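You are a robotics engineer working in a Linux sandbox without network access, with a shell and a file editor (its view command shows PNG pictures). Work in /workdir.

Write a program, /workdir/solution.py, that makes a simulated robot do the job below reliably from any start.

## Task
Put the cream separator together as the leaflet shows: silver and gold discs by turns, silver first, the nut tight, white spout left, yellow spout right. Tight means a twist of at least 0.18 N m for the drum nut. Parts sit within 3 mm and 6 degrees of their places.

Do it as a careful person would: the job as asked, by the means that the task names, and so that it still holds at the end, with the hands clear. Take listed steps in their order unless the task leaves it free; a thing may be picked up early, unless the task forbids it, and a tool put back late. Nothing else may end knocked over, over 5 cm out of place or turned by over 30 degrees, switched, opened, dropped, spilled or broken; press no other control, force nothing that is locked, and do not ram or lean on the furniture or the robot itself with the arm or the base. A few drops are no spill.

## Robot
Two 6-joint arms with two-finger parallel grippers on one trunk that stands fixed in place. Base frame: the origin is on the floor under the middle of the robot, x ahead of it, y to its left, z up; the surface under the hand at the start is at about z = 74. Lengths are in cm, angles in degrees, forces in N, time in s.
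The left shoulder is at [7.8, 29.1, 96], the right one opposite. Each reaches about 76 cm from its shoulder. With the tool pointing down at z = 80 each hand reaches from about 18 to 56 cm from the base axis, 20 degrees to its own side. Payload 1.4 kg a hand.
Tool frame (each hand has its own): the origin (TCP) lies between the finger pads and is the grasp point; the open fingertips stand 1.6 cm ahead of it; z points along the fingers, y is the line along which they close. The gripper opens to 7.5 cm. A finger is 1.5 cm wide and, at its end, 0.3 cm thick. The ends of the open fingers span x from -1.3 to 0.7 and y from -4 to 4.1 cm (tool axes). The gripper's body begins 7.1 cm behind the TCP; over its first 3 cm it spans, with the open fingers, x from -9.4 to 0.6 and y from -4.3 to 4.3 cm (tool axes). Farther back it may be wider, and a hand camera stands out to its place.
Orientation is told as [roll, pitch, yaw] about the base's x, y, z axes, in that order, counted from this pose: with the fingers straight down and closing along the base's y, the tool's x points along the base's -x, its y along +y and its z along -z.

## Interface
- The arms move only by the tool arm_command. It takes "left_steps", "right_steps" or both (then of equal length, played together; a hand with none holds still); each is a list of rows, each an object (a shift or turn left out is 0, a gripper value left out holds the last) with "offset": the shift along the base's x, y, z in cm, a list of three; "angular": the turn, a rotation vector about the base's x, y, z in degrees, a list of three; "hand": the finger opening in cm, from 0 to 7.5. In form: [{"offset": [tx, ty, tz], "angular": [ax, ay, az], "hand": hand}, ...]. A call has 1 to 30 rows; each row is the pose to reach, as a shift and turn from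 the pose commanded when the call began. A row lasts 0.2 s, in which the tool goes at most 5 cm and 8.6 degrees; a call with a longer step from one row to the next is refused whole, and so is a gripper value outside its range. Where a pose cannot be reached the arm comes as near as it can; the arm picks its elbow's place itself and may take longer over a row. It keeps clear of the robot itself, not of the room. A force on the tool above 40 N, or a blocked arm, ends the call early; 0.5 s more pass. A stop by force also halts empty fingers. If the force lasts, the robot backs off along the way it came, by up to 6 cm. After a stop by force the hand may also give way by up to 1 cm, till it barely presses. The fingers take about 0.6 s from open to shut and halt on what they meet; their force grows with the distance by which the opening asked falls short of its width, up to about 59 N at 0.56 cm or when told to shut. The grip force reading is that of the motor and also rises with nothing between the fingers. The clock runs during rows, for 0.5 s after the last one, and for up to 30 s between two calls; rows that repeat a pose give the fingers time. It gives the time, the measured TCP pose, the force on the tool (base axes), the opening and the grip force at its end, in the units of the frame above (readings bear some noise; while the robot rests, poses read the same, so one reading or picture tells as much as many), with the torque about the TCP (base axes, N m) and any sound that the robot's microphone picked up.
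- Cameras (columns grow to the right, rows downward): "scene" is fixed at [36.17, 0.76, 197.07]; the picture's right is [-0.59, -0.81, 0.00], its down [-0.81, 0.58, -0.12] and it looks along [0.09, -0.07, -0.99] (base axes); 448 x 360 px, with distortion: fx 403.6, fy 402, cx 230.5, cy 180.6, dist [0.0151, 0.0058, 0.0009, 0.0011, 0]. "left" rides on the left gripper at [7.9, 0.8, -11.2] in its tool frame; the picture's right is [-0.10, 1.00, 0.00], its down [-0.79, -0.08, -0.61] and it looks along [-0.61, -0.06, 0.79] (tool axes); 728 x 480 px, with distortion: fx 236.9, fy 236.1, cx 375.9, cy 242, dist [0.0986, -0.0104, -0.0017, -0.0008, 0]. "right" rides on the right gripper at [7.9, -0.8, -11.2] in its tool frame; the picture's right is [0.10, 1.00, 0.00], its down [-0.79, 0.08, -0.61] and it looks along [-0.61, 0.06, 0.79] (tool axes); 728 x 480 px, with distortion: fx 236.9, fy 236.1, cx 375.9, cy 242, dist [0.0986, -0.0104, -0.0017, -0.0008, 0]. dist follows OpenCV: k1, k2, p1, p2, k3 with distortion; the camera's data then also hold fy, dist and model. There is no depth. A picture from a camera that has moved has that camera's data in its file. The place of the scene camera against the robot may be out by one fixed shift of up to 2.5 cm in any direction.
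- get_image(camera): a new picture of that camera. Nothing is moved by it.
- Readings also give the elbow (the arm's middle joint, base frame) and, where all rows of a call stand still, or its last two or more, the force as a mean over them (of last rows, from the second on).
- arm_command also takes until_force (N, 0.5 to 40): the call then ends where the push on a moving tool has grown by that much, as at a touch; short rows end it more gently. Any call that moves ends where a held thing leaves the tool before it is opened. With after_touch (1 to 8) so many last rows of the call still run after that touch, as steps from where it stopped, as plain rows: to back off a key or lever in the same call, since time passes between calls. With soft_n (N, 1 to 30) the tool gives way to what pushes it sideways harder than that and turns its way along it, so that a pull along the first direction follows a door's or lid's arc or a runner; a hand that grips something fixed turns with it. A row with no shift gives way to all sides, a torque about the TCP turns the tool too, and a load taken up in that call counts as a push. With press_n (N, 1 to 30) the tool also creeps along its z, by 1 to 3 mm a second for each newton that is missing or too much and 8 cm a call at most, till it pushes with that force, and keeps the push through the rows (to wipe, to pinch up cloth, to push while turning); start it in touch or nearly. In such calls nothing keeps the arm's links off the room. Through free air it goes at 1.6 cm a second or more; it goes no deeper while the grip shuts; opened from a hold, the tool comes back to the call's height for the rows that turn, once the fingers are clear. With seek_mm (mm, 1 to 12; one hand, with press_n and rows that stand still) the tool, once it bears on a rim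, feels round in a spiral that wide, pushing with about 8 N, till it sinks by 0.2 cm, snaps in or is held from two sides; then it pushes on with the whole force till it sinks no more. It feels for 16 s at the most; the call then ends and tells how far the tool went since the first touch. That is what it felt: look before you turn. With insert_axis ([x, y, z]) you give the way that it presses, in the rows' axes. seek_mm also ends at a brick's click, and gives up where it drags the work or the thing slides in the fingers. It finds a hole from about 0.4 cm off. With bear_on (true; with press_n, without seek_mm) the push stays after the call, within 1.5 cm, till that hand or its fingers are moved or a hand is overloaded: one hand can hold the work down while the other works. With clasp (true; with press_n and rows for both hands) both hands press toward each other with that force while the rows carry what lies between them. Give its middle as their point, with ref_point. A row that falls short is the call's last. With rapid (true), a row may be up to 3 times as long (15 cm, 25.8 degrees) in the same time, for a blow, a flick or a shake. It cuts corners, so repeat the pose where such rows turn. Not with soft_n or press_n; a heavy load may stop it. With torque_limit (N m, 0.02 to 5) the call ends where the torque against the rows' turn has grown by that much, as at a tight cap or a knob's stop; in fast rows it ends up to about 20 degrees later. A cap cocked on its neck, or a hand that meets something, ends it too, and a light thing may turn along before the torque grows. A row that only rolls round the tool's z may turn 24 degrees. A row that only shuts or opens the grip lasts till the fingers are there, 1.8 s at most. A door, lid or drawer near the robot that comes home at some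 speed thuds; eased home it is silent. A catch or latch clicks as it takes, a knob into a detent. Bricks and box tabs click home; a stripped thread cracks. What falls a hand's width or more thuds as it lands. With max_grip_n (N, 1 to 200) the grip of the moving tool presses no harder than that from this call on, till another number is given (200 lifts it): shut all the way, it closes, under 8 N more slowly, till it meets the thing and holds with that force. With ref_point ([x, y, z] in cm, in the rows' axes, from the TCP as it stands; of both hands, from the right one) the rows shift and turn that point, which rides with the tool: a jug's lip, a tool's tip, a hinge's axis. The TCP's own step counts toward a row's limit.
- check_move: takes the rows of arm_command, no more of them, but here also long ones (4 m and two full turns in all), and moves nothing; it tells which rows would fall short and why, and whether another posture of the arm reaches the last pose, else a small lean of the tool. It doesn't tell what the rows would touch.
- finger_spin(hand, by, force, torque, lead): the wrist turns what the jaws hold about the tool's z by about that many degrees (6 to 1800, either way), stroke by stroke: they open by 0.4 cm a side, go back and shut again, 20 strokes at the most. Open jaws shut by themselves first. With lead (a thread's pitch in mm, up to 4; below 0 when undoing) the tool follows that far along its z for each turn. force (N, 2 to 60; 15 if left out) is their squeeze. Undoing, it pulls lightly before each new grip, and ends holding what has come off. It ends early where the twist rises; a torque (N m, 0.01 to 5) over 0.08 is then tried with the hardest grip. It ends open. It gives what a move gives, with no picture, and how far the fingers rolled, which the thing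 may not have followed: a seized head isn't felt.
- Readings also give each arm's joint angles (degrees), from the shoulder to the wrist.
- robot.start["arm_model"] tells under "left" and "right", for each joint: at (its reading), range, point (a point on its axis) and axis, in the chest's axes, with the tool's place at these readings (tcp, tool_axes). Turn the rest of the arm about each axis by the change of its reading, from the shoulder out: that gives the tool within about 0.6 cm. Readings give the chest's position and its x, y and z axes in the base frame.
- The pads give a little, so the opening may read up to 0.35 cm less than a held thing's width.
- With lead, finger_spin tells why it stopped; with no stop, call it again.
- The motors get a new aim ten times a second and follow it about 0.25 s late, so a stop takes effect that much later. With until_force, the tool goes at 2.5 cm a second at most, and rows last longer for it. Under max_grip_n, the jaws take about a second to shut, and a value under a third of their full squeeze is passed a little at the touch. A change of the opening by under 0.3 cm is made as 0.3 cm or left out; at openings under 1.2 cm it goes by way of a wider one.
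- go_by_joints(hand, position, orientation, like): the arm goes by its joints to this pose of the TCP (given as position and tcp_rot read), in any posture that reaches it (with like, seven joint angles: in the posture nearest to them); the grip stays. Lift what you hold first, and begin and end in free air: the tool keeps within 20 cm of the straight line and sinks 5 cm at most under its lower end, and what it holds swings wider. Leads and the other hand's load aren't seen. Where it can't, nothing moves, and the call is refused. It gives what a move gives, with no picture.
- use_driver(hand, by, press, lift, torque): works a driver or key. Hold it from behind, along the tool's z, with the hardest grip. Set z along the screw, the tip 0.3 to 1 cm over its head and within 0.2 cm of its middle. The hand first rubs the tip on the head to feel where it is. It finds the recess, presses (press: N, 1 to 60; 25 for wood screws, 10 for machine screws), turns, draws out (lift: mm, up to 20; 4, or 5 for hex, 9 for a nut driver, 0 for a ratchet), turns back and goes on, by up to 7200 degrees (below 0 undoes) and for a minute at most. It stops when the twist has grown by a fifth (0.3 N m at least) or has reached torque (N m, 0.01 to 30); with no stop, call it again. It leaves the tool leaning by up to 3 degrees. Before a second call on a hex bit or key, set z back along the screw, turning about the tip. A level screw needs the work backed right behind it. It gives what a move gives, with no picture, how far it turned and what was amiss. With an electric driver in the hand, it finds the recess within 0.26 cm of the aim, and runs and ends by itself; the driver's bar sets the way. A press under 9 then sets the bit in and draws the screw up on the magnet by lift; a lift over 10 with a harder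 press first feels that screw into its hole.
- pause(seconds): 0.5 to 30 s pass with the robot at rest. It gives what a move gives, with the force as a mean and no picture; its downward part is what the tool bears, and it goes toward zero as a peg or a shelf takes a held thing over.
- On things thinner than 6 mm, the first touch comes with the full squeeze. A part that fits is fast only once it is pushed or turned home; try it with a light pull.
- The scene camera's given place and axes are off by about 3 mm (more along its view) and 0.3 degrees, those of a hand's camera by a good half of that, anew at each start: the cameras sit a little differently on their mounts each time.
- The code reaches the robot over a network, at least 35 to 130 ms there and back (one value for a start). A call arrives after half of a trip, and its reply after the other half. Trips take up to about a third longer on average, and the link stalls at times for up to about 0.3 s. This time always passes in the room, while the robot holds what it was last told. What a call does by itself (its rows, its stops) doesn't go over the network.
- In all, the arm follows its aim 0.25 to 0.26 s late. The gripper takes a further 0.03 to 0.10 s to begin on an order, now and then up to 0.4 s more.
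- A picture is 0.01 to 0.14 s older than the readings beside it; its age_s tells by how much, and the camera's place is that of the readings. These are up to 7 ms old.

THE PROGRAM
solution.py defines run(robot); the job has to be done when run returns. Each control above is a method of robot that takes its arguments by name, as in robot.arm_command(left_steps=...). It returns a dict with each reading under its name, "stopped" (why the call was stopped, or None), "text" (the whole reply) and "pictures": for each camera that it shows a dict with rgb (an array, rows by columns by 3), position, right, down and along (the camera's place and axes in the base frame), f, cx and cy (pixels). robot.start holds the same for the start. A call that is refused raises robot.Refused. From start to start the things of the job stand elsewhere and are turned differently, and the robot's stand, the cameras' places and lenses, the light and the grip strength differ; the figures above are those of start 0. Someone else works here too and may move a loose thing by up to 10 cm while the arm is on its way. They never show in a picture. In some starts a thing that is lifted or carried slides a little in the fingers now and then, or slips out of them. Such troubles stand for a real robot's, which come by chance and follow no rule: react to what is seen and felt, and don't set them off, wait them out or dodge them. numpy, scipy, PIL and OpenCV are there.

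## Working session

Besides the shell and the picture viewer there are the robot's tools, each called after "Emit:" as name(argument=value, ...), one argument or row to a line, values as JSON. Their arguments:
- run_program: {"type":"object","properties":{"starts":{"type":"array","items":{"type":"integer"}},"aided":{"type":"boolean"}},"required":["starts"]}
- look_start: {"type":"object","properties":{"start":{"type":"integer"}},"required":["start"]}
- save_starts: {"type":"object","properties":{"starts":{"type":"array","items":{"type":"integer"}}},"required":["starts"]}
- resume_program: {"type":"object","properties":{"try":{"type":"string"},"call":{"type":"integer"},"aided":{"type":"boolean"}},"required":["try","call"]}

Start 0 reads:
time: 0.0
left_position: [29.91, 15.42, 101.85]
left_tcp_rot: [0.3, -0.7, -0.5]
left_ft_force: [-0.2, 0.2, -0.8]
left_torque: [-0.01, 0.01, 0.01]
left_grip_width: 7.5
left_gripper_force: 0.1
left_joint angles: [27.6, 10.4, 0.0, 84.3, 84.8, 90.6, 27.1]
left_elbow: [12.0, 26.9, 122.01]
right_position: [26.28, -8.12, 101.9]
right_tcp_rot: [0.1, -0.5, 0.6]
right_ft_force: [0.1, -0.2, 0.3]
right_torque: [-0.02, -0.01, -0.01]
right_grip_width: 7.5
right_gripper_force: 0.0
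right_joint angles: [41.8, 13.0, 0.0, 81.0, 85.5, 90.3, 41.2]
right_elbow: [11.92, -24.7, 121.69]
chest position: [-0.01, 0.01, 96.0]
chest axes: [[1.0, -0.0004, 0.0], [0.0004, 1.0, 0.0], [0.0, 0.0, 1.0]]
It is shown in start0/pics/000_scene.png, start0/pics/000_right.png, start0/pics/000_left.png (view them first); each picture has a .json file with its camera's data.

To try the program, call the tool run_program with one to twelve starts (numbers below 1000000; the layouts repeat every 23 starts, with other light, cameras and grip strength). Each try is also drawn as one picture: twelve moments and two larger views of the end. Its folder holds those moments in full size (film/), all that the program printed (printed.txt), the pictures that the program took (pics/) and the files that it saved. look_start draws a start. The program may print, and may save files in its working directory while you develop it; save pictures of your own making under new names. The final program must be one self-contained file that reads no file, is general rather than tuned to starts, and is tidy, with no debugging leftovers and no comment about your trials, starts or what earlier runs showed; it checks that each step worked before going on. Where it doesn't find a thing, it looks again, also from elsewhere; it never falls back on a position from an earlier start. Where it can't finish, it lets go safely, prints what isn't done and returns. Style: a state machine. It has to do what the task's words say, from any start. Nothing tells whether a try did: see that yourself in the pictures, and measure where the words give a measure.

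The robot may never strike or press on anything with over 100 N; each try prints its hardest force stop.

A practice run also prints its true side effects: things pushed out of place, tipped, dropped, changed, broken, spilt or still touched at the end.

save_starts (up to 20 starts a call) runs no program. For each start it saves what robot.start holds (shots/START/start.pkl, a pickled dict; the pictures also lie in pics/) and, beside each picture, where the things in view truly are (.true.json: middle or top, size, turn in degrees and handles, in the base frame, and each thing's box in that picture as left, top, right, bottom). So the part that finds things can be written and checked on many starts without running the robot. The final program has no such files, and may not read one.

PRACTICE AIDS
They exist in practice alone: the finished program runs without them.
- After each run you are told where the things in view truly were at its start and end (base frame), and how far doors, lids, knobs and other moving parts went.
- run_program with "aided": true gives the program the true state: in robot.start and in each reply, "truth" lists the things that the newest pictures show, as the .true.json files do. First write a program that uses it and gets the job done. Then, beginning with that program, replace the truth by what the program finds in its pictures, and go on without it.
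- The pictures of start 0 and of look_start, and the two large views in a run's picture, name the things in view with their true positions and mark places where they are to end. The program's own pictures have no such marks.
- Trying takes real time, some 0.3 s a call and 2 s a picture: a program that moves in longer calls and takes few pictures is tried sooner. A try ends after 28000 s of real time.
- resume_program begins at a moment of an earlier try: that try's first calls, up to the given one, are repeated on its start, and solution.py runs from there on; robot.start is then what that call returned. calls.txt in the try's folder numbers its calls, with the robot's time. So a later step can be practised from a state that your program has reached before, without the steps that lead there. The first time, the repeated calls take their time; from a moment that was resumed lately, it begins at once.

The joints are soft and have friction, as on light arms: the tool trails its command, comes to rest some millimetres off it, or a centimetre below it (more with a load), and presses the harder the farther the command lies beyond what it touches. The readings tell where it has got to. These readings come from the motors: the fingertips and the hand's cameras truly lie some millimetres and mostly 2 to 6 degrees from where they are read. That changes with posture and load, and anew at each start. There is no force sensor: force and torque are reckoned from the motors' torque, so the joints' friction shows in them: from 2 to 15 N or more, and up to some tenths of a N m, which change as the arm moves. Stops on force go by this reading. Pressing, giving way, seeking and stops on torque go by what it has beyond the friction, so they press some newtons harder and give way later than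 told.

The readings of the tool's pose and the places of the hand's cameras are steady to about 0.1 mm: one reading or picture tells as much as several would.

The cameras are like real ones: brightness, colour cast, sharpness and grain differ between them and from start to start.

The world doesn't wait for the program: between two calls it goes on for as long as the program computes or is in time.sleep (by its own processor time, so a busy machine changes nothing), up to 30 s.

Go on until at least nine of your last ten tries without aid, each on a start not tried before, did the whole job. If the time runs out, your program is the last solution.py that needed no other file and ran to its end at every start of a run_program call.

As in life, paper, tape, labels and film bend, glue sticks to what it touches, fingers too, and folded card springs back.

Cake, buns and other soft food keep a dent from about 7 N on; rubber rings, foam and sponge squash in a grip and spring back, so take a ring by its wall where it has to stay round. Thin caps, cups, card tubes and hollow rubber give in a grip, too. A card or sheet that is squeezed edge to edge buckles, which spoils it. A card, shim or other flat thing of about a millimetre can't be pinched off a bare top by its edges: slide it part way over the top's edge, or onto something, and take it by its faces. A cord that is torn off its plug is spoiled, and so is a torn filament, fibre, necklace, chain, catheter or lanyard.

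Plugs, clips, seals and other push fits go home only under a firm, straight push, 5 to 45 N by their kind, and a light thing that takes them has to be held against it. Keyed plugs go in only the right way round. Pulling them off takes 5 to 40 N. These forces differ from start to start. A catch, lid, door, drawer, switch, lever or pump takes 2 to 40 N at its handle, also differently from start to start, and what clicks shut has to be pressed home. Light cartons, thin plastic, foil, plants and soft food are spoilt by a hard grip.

```bash
cd /workdir; ls -laR . | head -50; cat start0/pics/*.json; nproc; free -g; python3 -V
```

```text
.:
total 16
drwxr-xr-x  4 agent agent 4096 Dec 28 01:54 .
drwxr-xr-x 22 root  root  4096 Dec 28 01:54 ..
drwxr-xr-x  2 agent agent 4096 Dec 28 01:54 pics
drwxr-xr-x  3 agent agent 4096 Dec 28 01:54 start0

./pics:
total 8
drwxr-xr-x 2 agent agent 4096 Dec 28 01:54 .
drwxr-xr-x 4 agent agent 4096 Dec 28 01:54 ..

./start0:
total 12
drwxr-xr-x 3 agent agent 4096 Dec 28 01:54 .
drwxr-xr-x 4 agent agent 4096 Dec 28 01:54 ..
drwxr-xr-x 2 agent agent 4096 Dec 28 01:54 pics

./start0/pics:
total 1280
drwxr-xr-x 2 agent agent   4096 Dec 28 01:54 .
drwxr-xr-x 3 agent agent   4096 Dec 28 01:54 ..
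-rw-r--r-- 1 agent agent    276 Jan  1  1970 000_left.json
-rw-r--r-- 1 agent agent 472895 Jan  1  1970 000_left.png
-rw-r--r-- 1 agent agent    271 Jan  1  1970 000_right.json
-rw-r--r-- 1 agent agent 536440 Jan  1  1970 000_right.png
-rw-r--r-- 1 agent agent    273 Jan  1  1970 000_scene.json
-rw-r--r-- 1 agent agent 274663 Jan  1  1970 000_scene.png
{"position": [21.98, 16.25, 112.89], "right": [0.1067, 0.9943, 0.0055], "down": [0.7784, -0.0869, 0.6218], "along": [0.6187, -0.062, -0.7832], "f": 236.9, "cx": 375.9, "cy": 242.0, "fy": 236.1, "dist": [0.0986, -0.0104, -0.0017, -0.0008, 0], "model": "radial", "age_s": 0.051}{"position": [18.33, -9.05, 113.05], "right": [-0.1065, 0.9943, 0.0], "down": [0.7802, 0.0835, 0.62], "along": [0.6164, 0.0661, -0.7846], "f": 236.9, "cx": 375.9, "cy": 242.0, "fy": 236.1, "dist": [0.0986, -0.0104, -0.0017, -0.0008, 0], "model": "radial", "age_s": 0.046}{"position": [36.17, 0.76, 197.07], "right": [-0.5853, -0.8108, 0.0], "down": [-0.8053, 0.5813, -0.1164], "along": [0.0944, -0.0681, -0.9932], "f": 403.6, "cx": 230.5, "cy": 180.6, "fy": 402.0, "dist": [0.0151, 0.0058, 0.0009, 0.0011, 0], "model": "radial", "age_s": 0.076}2
               total        used        free      shared  buff/cache   available
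Mem:               3           0           3           0           0           3
Swap:              0           0           0
Python 3.13.15
```

View /workdir/start0/pics/000_scene.png

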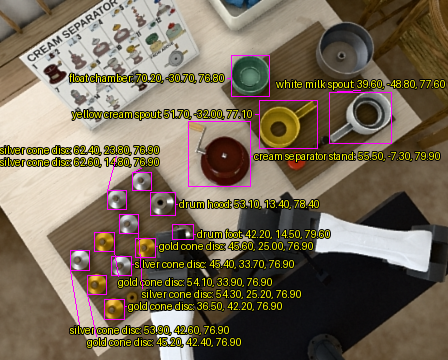

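View /workdir/start0/pics/000_right.png

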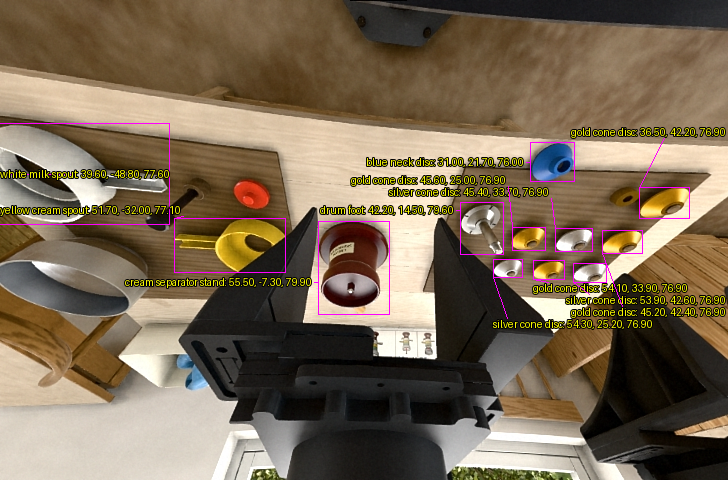

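View /workdir/start0/pics/000_left.png

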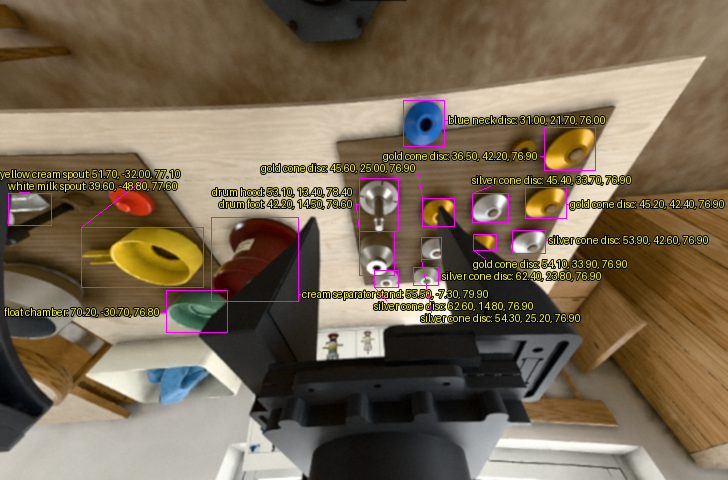

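Emit:
save_starts(
  starts=[0,1,2,3,4,5,6,7,8,9,10,11,12,13,14,15,16,17,18,19],
)

```text
shots/0: start.pkl, pics/000_scene.true.json, pics/000_right.true.json, pics/000_left.true.json
shots/1: start.pkl, pics/000_scene.true.json, pics/000_right.true.json, pics/000_left.true.json
shots/2: start.pkl, pics/000_scene.true.json, pics/000_right.true.json, pics/000_left.true.json
shots/3: start.pkl, pics/000_scene.true.json, pics/000_right.true.json, pics/000_left.true.json
shots/4: start.pkl, pics/000_scene.true.json, pics/000_right.true.json, pics/000_left.true.json
shots/5: start.pkl, pics/000_scene.true.json, pics/000_right.true.json, pics/000_left.true.json
shots/6: start.pkl, pics/000_scene.true.json, pics/000_right.true.json, pics/000_left.true.json
shots/7: start.pkl, pics/000_scene.true.json, pics/000_right.true.json, pics/000_left.true.json
shots/8: start.pkl, pics/000_scene.true.json, pics/000_right.true.json, pics/000_left.true.json
shots/9: start.pkl, pics/000_scene.true.json, pics/000_right.true.json, pics/000_left.true.json
shots/10: start.pkl, pics/000_scene.true.json, pics/000_right.true.json, pics/000_left.true.json
shots/11: start.pkl, pics/000_scene.true.json, pics/000_right.true.json, pics/000_left.true.json
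shots/12: start.pkl, pics/000_scene.true.json, pics/000_right.true.json, pics/000_left.true.json
shots/13: start.pkl, pics/000_scene.true.json, pics/000_right.true.json, pics/000_left.true.json
shots/14: start.pkl, pics/000_scene.true.json, pics/000_right.true.json, pics/000_left.true.json
shots/15: start.pkl, pics/000_scene.true.json, pics/000_right.true.json, pics/000_left.true.json
shots/16: start.pkl, pics/000_scene.true.json, pics/000_right.true.json, pics/000_left.true.json
shots/17: start.pkl, pics/000_scene.true.json, pics/000_right.true.json, pics/000_left.true.json
shots/18: start.pkl, pics/000_scene.true.json, pics/000_right.true.json, pics/000_left.true.json
shots/19: start.pkl, pics/000_scene.true.json, pics/000_right.true.json, pics/000_left.true.json
```

Emit:
look_start(
  start=1,
)

```text
time: 0.0
left_position: [32.49, 22.48, 101.92]
left_tcp_rot: [-0.5, -0.4, -0.4]
left_ft_force: [-0.4, 0.6, 0.2]
left_torque: [0.0, 0.0, -0.04]
left_grip_width: 7.5
left_gripper_force: 0.1
left_joint angles: [13.5, 10.2, 0.0, 84.5, 84.8, 89.6, 13.1]
left_elbow: [12.5, 28.42, 122.01]
right_position: [40.0, -29.91, 88.49]
right_tcp_rot: [0.3, -0.4, 0.6]
right_ft_force: [0.5, -0.4, -0.6]
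right_torque: [0.0, 0.01, 0.03]
right_grip_width: 7.5
right_gripper_force: 0.0
right_joint angles: [0.0, 27.0, 0.0, 92.9, 59.7, 89.7, -0.5]
right_elbow: [20.0, -30.0, 119.5]
chest position: [0.01, 0.01, 96.01]
chest axes: [[1.0, 0.0, 0.0], [0.0, 1.0, 0.0], [0.0, 0.0, 1.0]]
pictures: runs/002_start1/pics/000_scene.png, runs/002_start1/pics/000_right.png, runs/002_start1/pics/000_left.png
```

```bash
cd /workdir; ls -R shots/0 runs; cat shots/0/pics/000_scene.true.json; echo; cat shots/0/pics/000_left.true.json; python3 -c "
import pickle
d=pickle.load(open('shots/0/start.pkl','rb'))
for k,v in d.items():
    if k=='pictures':
        for c,p in v.items(): print(c,{a:(b if a!='rgb' else b.shape) for a,b in p.items()})
    else: print(k,':',v)
"
```

```text
runs:
002_start1

runs/002_start1:
pics

runs/002_start1/pics:
000_left.json
000_left.png
000_right.json
000_right.png
000_scene.json
000_scene.png

shots/0:
pics
start.pkl

shots/0/pics:
000_left.json
000_left.png
000_left.true.json
000_right.json
000_right.png
000_right.true.json
000_scene.json
000_scene.png
000_scene.true.json
{"time_s": 0.0, "things": [{"name": "cream separator stand", "centre": [55.5, -7.3, 79.9], "size": [15.0, 21.0, 11.8], "yaw": -55.0, "tilt": 0, "foot_top_z": [74.0, 85.8], "box": [188, 121, 250, 186]}, {"name": "drum foot", "centre": [42.2, 14.5, 79.6], "size": [6.7, 6.7, 9.7], "yaw": -104.0, "tilt": 0, "foot_top_z": [74.8, 84.5], "box": [172, 224, 193, 239]}, {"name": "silver cone disc", "centre": [45.4, 33.7, 76.9], "size": [5.5, 5.5, 1.7], "yaw": -89.0, "tilt": 0, "foot_top_z": [76.1, 77.8], "box": [111, 256, 131, 275]}, {"name": "gold cone disc", "centre": [36.5, 42.2, 76.9], "size": [5.5, 5.5, 1.7], "yaw": -89.0, "tilt": 0, "foot_top_z": [76.1, 77.8], "box": [104, 299, 124, 319]}, {"name":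 "silver cone disc", "centre": [62.6, 14.8, 76.9], "size": [5.5, 5.5, 1.7], "yaw": -89.0, "tilt": 0, "foot_top_z": [76.1, 77.8], "box": [132, 172, 151, 190]}, {"name": "gold cone disc", "centre": [54.1, 33.9, 76.9], "size": [5.5, 5.5, 1.7], "yaw": -89.0, "tilt": 0, "foot_top_z": [76.1, 77.8], "box": [94, 232, 114, 251]}, {"name": "silver cone disc", "centre": [53.9, 42.6, 76.9], "size": [5.5, 5.5, 1.7], "yaw": -89.0, "tilt": 0, "foot_top_z": [76.1, 77.8], "box": [70, 250, 89, 270]}, {"name": "gold cone disc", "centre": [45.6, 25.0, 76.9], "size": [5.5, 5.5, 1.7], "yaw": -89.0, "tilt": 0, "foot_top_z": [76.1, 77.8], "box": [135, 238, 155, 257]}, {"name": "silver cone disc", "centre": [62.4, 23.8, 76.9], "size": [5.5, 5.5, 1.7], "yaw": -89.0, "tilt": 0, "foot_top_z": [76.1, 77.8], "box": [107, 190, 126, 209]}, {"name": "gold cone disc", "centre": [45.2, 42.4, 76.9], "size": [5.5, 5.5, 1.7], "yaw": -89.0, "tilt": 0, "foot_top_z": [76.1, 77.8], "box": [87, 275, 106, 294]}, {"name": "silver cone disc", "centre": [54.3, 25.2, 76.9], "size": [5.5, 5.5, 1.7], "yaw": -89.0, "tilt": 0, "foot_top_z": [76.1, 77.8], "box": [119, 214, 138, 233]}, {"name": "blue neck disc", "centre": [31.0, 21.7, 76.0], "size": [5.5, 5.5, 2.8], "yaw": -44.0, "tilt": 12, "foot_top_z": [73.8, 78.1]}, {"name": "drum hood", "centre": [53.1, 13.4, 78.4], "size": [6.5, 6.5, 7.2], "yaw": 119.0, "tilt": 0, "foot_top_z": [74.8, 82.0], "box": [150, 192, 175, 215]}, {"name": "white milk spout", "centre": [39.6, -48.8, 77.6], "size": [19.3, 11.6, 5.6], "yaw": -90.0, "tilt": 0, "foot_top_z": [74.8, 80.4], "box": [329, 92, 391, 143]}, {"name": "yellow cream spout", "centre": [51.7, -32.0, 77.1], "size": [19.3, 11.6, 4.6], "yaw": -90.0, "tilt": 0, "foot_top_z": [74.8, 79.4], "box": [259, 100, 317, 148]}, {"name": "float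 chamber", "centre": [70.2, -30.7, 76.8], "size": [11.7, 11.7, 4.0], "yaw": -22.0, "tilt": 0, "foot_top_z": [74.8, 78.8], "box": [231, 55, 269, 96]}]}
{"time_s": 0.0, "things": [{"name": "cream separator stand", "centre": [55.5, -7.3, 79.9], "size": [15.0, 21.0, 11.8], "yaw": -55.0, "tilt": 0, "foot_top_z": [74.0, 85.8], "box": [211, 217, 298, 301]}, {"name": "drum foot", "centre": [42.2, 14.5, 79.6], "size": [6.7, 6.7, 9.7], "yaw": -104.0, "tilt": 0, "foot_top_z": [74.8, 84.5], "box": [359, 178, 398, 231]}, {"name": "silver cone disc", "centre": [45.4, 33.7, 76.9], "size": [5.5, 5.5, 1.7], "yaw": -89.0, "tilt": 0, "foot_top_z": [76.1, 77.8], "box": [472, 193, 508, 222]}, {"name": "gold cone disc", "centre": [36.5, 42.2, 76.9], "size": [5.5, 5.5, 1.7], "yaw": -89.0, "tilt": 0, "foot_top_z": [76.1, 77.8], "box": [544, 127, 595, 170]}, {"name": "silver cone disc", "centre": [62.6, 14.8, 76.9], "size": [5.5, 5.5, 1.7], "yaw": -89.0, "tilt": 0, "foot_top_z": [76.1, 77.8], "box": [374, 270, 398, 287]}, {"name": "gold cone disc", "centre": [54.1, 33.9, 76.9], "size": [5.5, 5.5, 1.7], "yaw": -89.0, "tilt": 0, "foot_top_z": [76.1, 77.8], "box": [473, 234, 496, 250]}, {"name": "silver cone disc", "centre": [53.9, 42.6, 76.9], "size": [5.5, 5.5, 1.7], "yaw": -89.0, "tilt": 0, "foot_top_z": [76.1, 77.8], "box": [512, 230, 545, 253]}, {"name": "gold cone disc", "centre": [45.6, 25.0, 76.9], "size": [5.5, 5.5, 1.7], "yaw": -89.0, "tilt": 0, "foot_top_z": [76.1, 77.8], "box": [422, 198, 454, 226]}, {"name": "silver cone disc", "centre": [62.4, 23.8, 76.9], "size": [5.5, 5.5, 1.7], "yaw": -89.0, "tilt": 0, "foot_top_z": [76.1, 77.8], "box": [413, 267, 438, 285]}, {"name": "gold cone disc", "centre": [45.2, 42.4, 76.9], "size": [5.5, 5.5, 1.7], "yaw": -89.0, "tilt": 0, "foot_top_z": [76.1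, 77.8], "box": [525, 187, 566, 218]}, {"name": "silver cone disc", "centre": [54.3, 25.2, 76.9], "size": [5.5, 5.5, 1.7], "yaw": -89.0, "tilt": 0, "foot_top_z": [76.1, 77.8], "box": [421, 237, 441, 259]}, {"name": "blue neck disc", "centre": [31.0, 21.7, 76.0], "size": [5.5, 5.5, 2.8], "yaw": -44.0, "tilt": 12, "foot_top_z": [73.8, 78.1], "box": [403, 100, 444, 146]}, {"name": "drum hood", "centre": [53.1, 13.4, 78.4], "size": [6.5, 6.5, 7.2], "yaw": 119.0, "tilt": 0, "foot_top_z": [74.8, 82.0], "box": [359, 231, 394, 275]}, {"name": "white milk spout", "centre": [39.6, -48.8, 77.6], "size": [19.3, 11.6, 5.6], "yaw": -90.0, "tilt": 0, "foot_top_z": [74.8, 80.4], "box": [8, 193, 51, 225]}, {"name": "yellow cream spout", "centre": [51.7, -32.0, 77.1], "size": [19.3, 11.6, 4.6], "yaw": -90.0, "tilt": 0, "foot_top_z": [74.8, 79.4], "box": [81, 227, 203, 287]}, {"name": "float chamber", "centre": [70.2, -30.7, 76.8], "size": [11.7, 11.7, 4.0], "yaw": -22.0, "tilt": 0, "foot_top_z": [74.8, 78.8], "box": [166, 290, 227, 332]}]}stopped : None
text : time: 0.0
left_position: [29.91, 15.42, 101.85]
left_tcp_rot: [0.3, -0.7, -0.5]
left_ft_force: [-0.2, 0.2, -0.8]
left_torque: [-0.01, 0.01, 0.01]
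left_grip_width: 7.5
left_gripper_force: 0.1
left_joint angles: [27.6, 10.4, 0.0, 84.3, 84.8, 90.6, 27.1]
left_elbow: [12.0, 26.9, 122.01]
right_position: [26.28, -8.12, 101.9]
right_tcp_rot: [0.1, -0.5, 0.6]
right_ft_force: [0.1, -0.2, 0.3]
right_torque: [-0.02, -0.01, -0.01]
right_grip_width: 7.5
right_gripper_force: 0.0
right_joint angles: [41.8, 13.0, 0.0, 81.0, 85.5, 90.3, 41.2]
right_elbow: [11.92, -24.7, 121.69]
chest position: [-0.01, 0.01, 96.0]
chest axes: [[1.0, -0.0004, 0.0], [0.0004, 1.0, 0.0], [0.0, 0.0, 1.0]]
time : 0.0
left_position : [29.91, 15.42, 101.85]
left_tcp_rot : [0.3, -0.7, -0.5]
left_ft_force : [-0.2, 0.2, -0.8]
left_torque : [-0.01, 0.01, 0.01]
left_grip_width : 7.5
left_gripper_force : 0.1
left_joint angles : [27.6, 10.4, 0.0, 84.3, 84.8, 90.6, 27.1]
left_elbow : [12.0, 26.9, 122.01]
right_position : [26.28, -8.12, 101.9]
right_tcp_rot : [0.1, -0.5, 0.6]
right_ft_force : [0.1, -0.2, 0.3]
right_torque : [-0.02, -0.01, -0.01]
right_grip_width : 7.5
right_gripper_force : 0.0
right_joint angles : [41.8, 13.0, 0.0, 81.0, 85.5, 90.3, 41.2]
right_elbow : [11.92, -24.7, 121.69]
chest position : [-0.01, 0.01, 96.0]
chest axes : [[1.0, -0.0004, 0.0], [0.0004, 1.0, 0.0], [0.0, 0.0, 1.0]]
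scene {'position': array([ 36.17,   0.76, 197.07]), 'right': array([-0.5853, -0.8108,  0.    ]), 'down': array([-0.8053,  0.5813, -0.1164]), 'along': array([ 0.0944, -0.0681, -0.9932]), 'f': 403.6, 'cx': 230.5, 'cy': 180.6, 'fy': 402.0, 'dist': array([0.0151, 0.0058, 0.0009, 0.0011, 0.    ]), 'model': 'radial', 'age_s': 0.076, 'rgb': (360, 448, 3)}
right {'position': array([ 18.33,  -9.05, 113.05]), 'right': array([-0.1065,  0.9943,  0.    ]), 'down': array([0.7802, 0.0835, 0.62  ]), 'along': array([ 0.6164,  0.0661, -0.7846]), 'f': 236.9, 'cx': 375.9, 'cy': 242.0, 'fy': 236.1, 'dist': array([ 0.0986, -0.0104, -0.0017, -0.0008,  0.    ]), 'model': 'radial', 'age_s': 0.046, 'rgb': (480, 728, 3)}
left {'position': array([ 21.98,  16.25, 112.89]), 'right': array([0.1067, 0.9943, 0.0055]), 'down': array([ 0.7784, -0.0869,  0.6218]), 'along': array([ 0.6187, -0.062 , -0.7832]), 'f': 236.9, 'cx': 375.9, 'cy': 242.0, 'fy': 236.1, 'dist': array([ 0.0986, -0.0104, -0.0017, -0.0008,  0.    ]), 'model': 'radial', 'age_s': 0.051, 'rgb': (480, 728, 3)}
arm_model : {'left': {'at': [27.6, 10.38, 0.0, 84.32, 84.79, 90.56, 27.15], 'range': [[-148.0, 173.0], [-88.0, 118.0], [0.0, 0.0], [2.0, 175.0], [-88.0, 88.0], [2.0, 178.0], [-118.0, 118.0]], 'point': [[6.0, 30.0, -4.09], [7.77, 29.07, 0.0], [7.77, 29.07, 0.0], [11.99, 26.87, 25.97], [34.06, 15.33, 29.94], [37.62, 13.47, 22.58], [34.17, 15.31, 19.01]], 'axis': [[0.0, 0.0, -1.0], [0.4633, 0.8862, 0.0], [0.0, 0.0, 0.0], [0.4633, 0.8862, 0.0], [0.4633, 0.8862, 0.0], [0.8862, -0.4633, 0.0089], [-0.0125, -0.0046, 0.9999]], 'slides': [False, False, False, False, False, False, False], 'tcp': [29.93, 15.41, 5.86], 'tool_axes': [[-0.9999, 0.0079, -0.0124], [0.0078, 1.0, 0.0047], [0.0125, 0.0046, -0.9999]]}, 'right': {'at': [41.76, 13.04, 0.0, 81.0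, 85.5, 90.3, 41.16], 'range': [[-148.0, 173.0], [-88.0, 118.0], [0.0, 0.0], [2.0, 175.0], [-88.0, 88.0], [2.0, 178.0], [-118.0, 118.0]], 'point': [[6.0, -30.0, -4.09], [7.49, -28.67, 0.0], [7.49, -28.67, 0.0], [11.93, -24.7, 25.72], [30.48, -8.14, 29.98], [33.47, -5.47, 22.61], [30.56, -8.1, 19.05]], 'axis': [[0.0, 0.0, 1.0], [-0.666, 0.7459, 0.0], [0.0, 0.0, 0.0], [-0.666, 0.7459, 0.0], [-0.666, 0.7459, 0.0], [-0.7459, -0.666, -0.0079], [0.0094, 0.0014, -1.0]], 'slides': [False, False, False, False, False, False, False], 'tcp': [26.28, -8.12, 5.91], 'tool_axes': [[-0.9999, -0.0106, -0.0094], [-0.0106, 0.9999, 0.0013], [0.0094, 0.0014, -1.0]]}}
```

View /workdir/runs/002_start1/pics/000_scene.png

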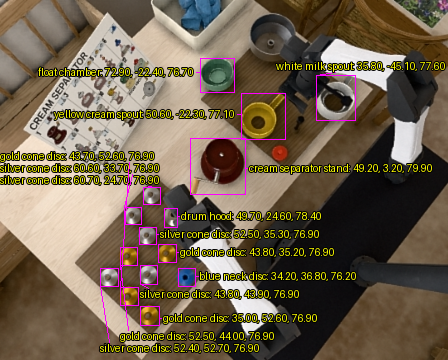

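```bash
cd /workdir; mkdir -p tmp; cat > tmp/mont.py <<'E'
import pickle,numpy as np,cv2
ims=[]
for s in range(20):
    d=pickle.load(open(f'shots/{s}/start.pkl','rb'))
    im=d['pictures']['scene']['rgb'][:,:,::-1].copy()
    cv2.putText(im,str(s),(5,20),0,0.7,(0,255,0),2)
    ims.append(im)
    print(s,d['left_position'],d['right_position'],d['pictures']['scene']['position'],d['pictures']['scene']['right'],d['pictures']['scene']['f'],d['pictures']['left']['f'],d['pictures']['left']['dist'])
cv2.imwrite('tmp/m1.png',np.vstack([np.hstack(ims[i*4:i*4+4]) for i in range(3)]))
cv2.imwrite('tmp/m2.png',np.vstack([np.hstack(ims[i*4:i*4+4]) for i in range(3,5)]))
cv2.imwrite('tmp/s0.png',cv2.resize(ims[0],None,fx=3.5,fy=3.5,interpolation=cv2.INTER_CUBIC))
E
python3 tmp/mont.py
```

```text
0 [29.91, 15.42, 101.85] [26.28, -8.12, 101.9] [ 36.17   0.76 197.07] [-0.5853 -0.8108  0.    ] 403.6 236.9 [ 0.0986 -0.0104 -0.0017 -0.0008  0.    ]
1 [32.49, 22.48, 101.92] [40.0, -29.91, 88.49] [ 28.82  22.9  195.73] [-0.7549 -0.6558  0.    ] 362.0 236.9 [ 0.0986 -0.0104 -0.0017 -0.0008  0.    ]
2 [25.51, 46.94, 101.6] [26.41, -7.13, 101.82] [ 31.99  -8.99 199.92] [ 0.3494 -0.937   0.    ] 324.3 236.9 [ 0.0986 -0.0104 -0.0017 -0.0008  0.    ]
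3 [30.16, 14.25, 101.93] [30.28, -14.52, 101.93] [  5.99  60.69 201.79] [-0.8308 -0.5566  0.    ] 488.5 236.9 [ 0.0986 -0.0104 -0.0017 -0.0008  0.    ]
4 [26.81, 44.6, 101.67] [30.51, -13.82, 101.81] [ -20.45 -154.05  186.12] [ 0.8869 -0.4619  0.    ] 488.5 236.9 [ 0.0986 -0.0104 -0.0017 -0.0008  0.    ]
5 [29.93, 14.84, 101.91] [30.54, -13.52, 101.95] [ 21.25 -31.09 192.13] [ 0.5791 -0.8152  0.    ] 346.3 236.9 [ 0.0986 -0.0104 -0.0017 -0.0008  0.    ]
6 [25.5, 46.57, 101.84] [25.48, -10.16, 101.87] [ 23.2  -23.95 194.96] [ 0.4427 -0.8967  0.    ] 390.9 236.9 [ 0.0986 -0.0104 -0.0017 -0.0008  0.    ]
7 [24.55, 47.87, 101.88] [25.98, -8.3, 101.93] [ 20.11 -28.86 226.39] [ 0.7758 -0.631   0.    ] 453.9 236.9 [ 0.0986 -0.0104 -0.0017 -0.0008  0.    ]
8 [25.59, 46.19, 101.53] [25.86, -9.41, 101.87] [ 29.47 -88.03 163.85] [ 0.9446 -0.3282  0.    ] 311.0 236.9 [ 0.0986 -0.0104 -0.0017 -0.0008  0.    ]
9 [25.17, 10.51, 101.94] [30.56, -13.46, 101.93] [ 11.96  20.15 226.01] [-0.7082 -0.706   0.    ] 470.7 236.9 [ 0.0986 -0.0104 -0.0017 -0.0008  0.    ]
10 [28.33, 18.09, 101.79] [27.02, -4.68, 101.82] [  7.57  32.46 223.57] [-0.6829 -0.7305  0.    ] 488.5 236.9 [ 0.0986 -0.0104 -0.0017 -0.0008  0.    ]
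11 [30.01, 14.61, 101.92] [25.09, -10.83, 101.92] [-21.3  102.69 212.16] [-0.8208 -0.5713  0.    ] 488.5 236.9 [ 0.0986 -0.0104 -0.0017 -0.0008  0.    ]
12 [28.26, 18.11, 101.87] [25.83, -9.56, 101.91] [ 33.36   4.87 195.79] [-0.6016 -0.7988  0.    ] 367.4 236.9 [ 0.0986 -0.0104 -0.0017 -0.0008  0.    ]
13 [30.11, 14.45, 101.94] [25.26, -10.37, 101.92] [ 31.47  15.77 193.15] [-0.8178 -0.5755  0.    ] 334.5 236.9 [ 0.0986 -0.0104 -0.0017 -0.0008  0.    ]
14 [29.24, 16.47, 101.9] [25.79, -9.01, 101.92] [  7.42 143.91 182.49] [-0.9503 -0.3112  0.    ] 488.5 236.9 [ 0.0986 -0.0104 -0.0017 -0.0008  0.    ]
15 [29.59, 15.46, 101.92] [26.44, -7.36, 101.92] [ 35.94  -7.15 195.29] [-0.0342 -0.9994  0.    ] 397.6 236.9 [ 0.0986 -0.0104 -0.0017 -0.0008  0.    ]
16 [30.14, 14.25, 101.83] [25.15, -10.67, 101.83] [ 33.74  81.75 154.24] [-0.9718 -0.2357  0.    ] 368.0 236.9 [ 0.0986 -0.0104 -0.0017 -0.0008  0.    ]
17 [24.56, 47.91, 101.82] [26.75, -5.74, 101.97] [ 27.42  -1.27 198.81] [-0.2987 -0.9544  0.    ] 392.3 236.9 [ 0.0986 -0.0104 -0.0017 -0.0008  0.    ]
18 [28.57, 17.31, 101.93] [25.28, -10.34, 101.95] [ -0.23   4.3  223.09] [-0.1673 -0.9859  0.    ] 474.7 236.9 [ 0.0986 -0.0104 -0.0017 -0.0008  0.    ]
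19 [29.89, 15.28, 101.81] [26.53, -6.55, 101.87] [ 15.14  18.38 225.42] [-0.6139 -0.7894  0.    ] 479.5 236.9 [ 0.0986 -0.0104 -0.0017 -0.0008  0.    ]
```

View /workdir/tmp/s0.png

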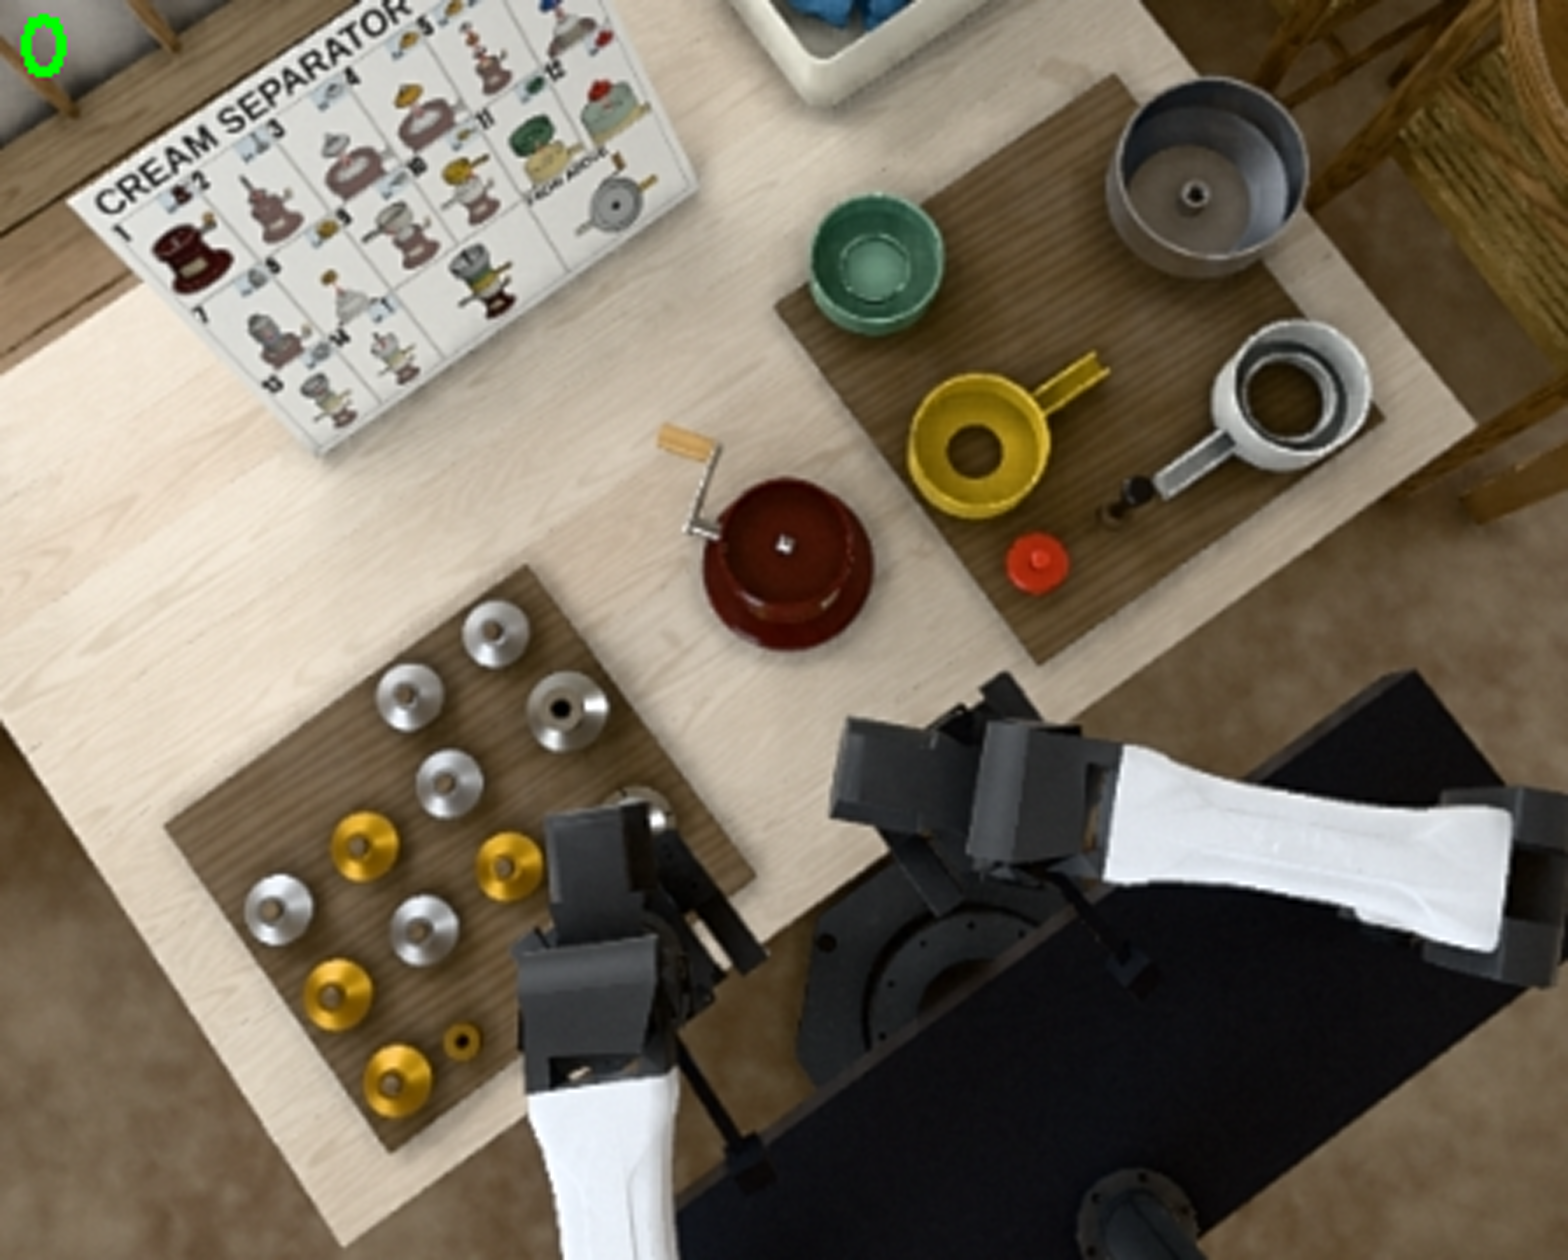

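View /workdir/tmp/m1.png

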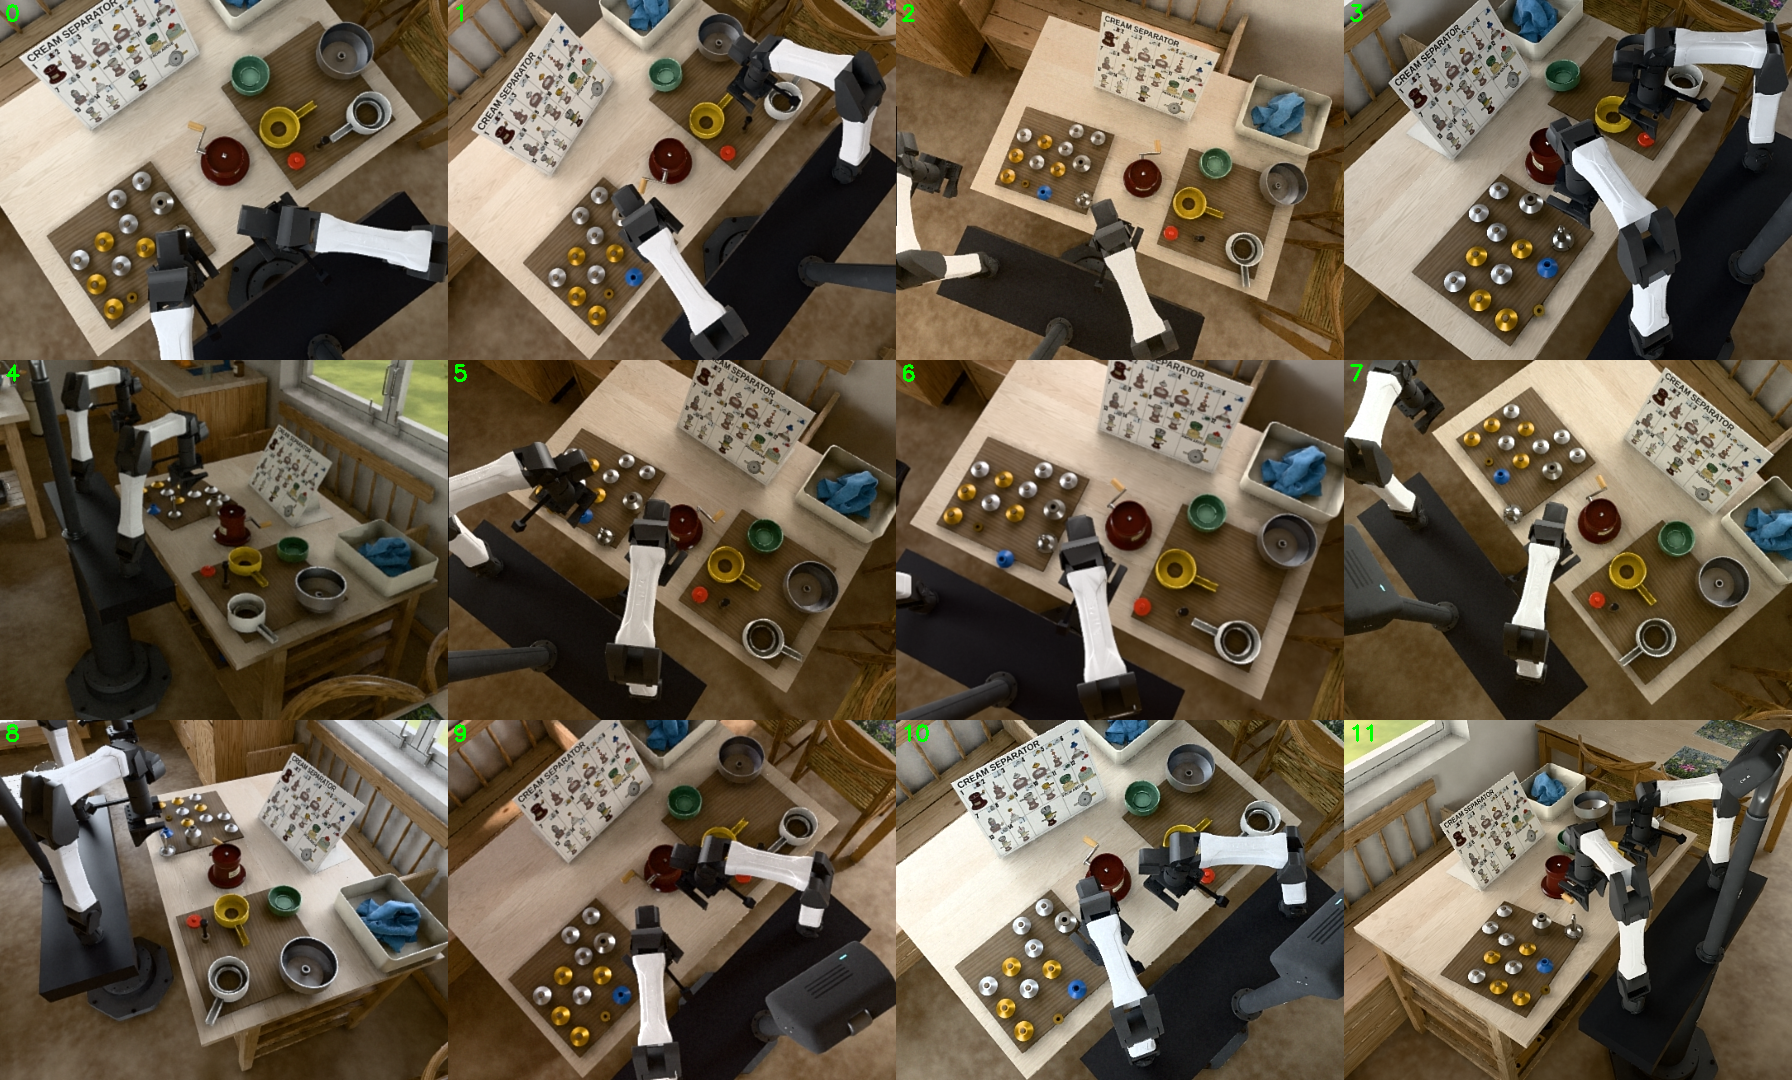

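Emit:
save_starts(
  starts=[20,21,22,23,24,25,26,27,28,29,30,31,32,33,34,35,36,37,38,39],
)

```text
shots/20: start.pkl, pics/000_scene.true.json, pics/000_right.true.json, pics/000_left.true.json
shots/21: start.pkl, pics/000_scene.true.json, pics/000_right.true.json, pics/000_left.true.json
shots/22: start.pkl, pics/000_scene.true.json, pics/000_right.true.json, pics/000_left.true.json
shots/23: start.pkl, pics/000_scene.true.json, pics/000_right.true.json, pics/000_left.true.json
shots/24: start.pkl, pics/000_scene.true.json, pics/000_right.true.json, pics/000_left.true.json
shots/25: start.pkl, pics/000_scene.true.json, pics/000_right.true.json, pics/000_left.true.json
shots/26: start.pkl, pics/000_scene.true.json, pics/000_right.true.json, pics/000_left.true.json
shots/27: start.pkl, pics/000_scene.true.json, pics/000_right.true.json, pics/000_left.true.json
shots/28: start.pkl, pics/000_scene.true.json, pics/000_right.true.json, pics/000_left.true.json
shots/29: start.pkl, pics/000_scene.true.json, pics/000_right.true.json, pics/000_left.true.json
shots/30: start.pkl, pics/000_scene.true.json, pics/000_right.true.json, pics/000_left.true.json
shots/31: start.pkl, pics/000_scene.true.json, pics/000_right.true.json, pics/000_left.true.json
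shots/32: start.pkl, pics/000_scene.true.json, pics/000_right.true.json, pics/000_left.true.json
shots/33: start.pkl, pics/000_scene.true.json, pics/000_right.true.json, pics/000_left.true.json
shots/34: start.pkl, pics/000_scene.true.json, pics/000_right.true.json, pics/000_left.true.json
shots/35: start.pkl, pics/000_scene.true.json, pics/000_right.true.json, pics/000_left.true.json
shots/36: start.pkl, pics/000_scene.true.json, pics/000_right.true.json, pics/000_left.true.json
shots/37: start.pkl, pics/000_scene.true.json, pics/000_right.true.json, pics/000_left.true.json
shots/38: start.pkl, pics/000_scene.true.json, pics/000_right.true.json, pics/000_left.true.json
shots/39: start.pkl, pics/000_scene.true.json, pics/000_right.true.json, pics/000_left.true.json
```

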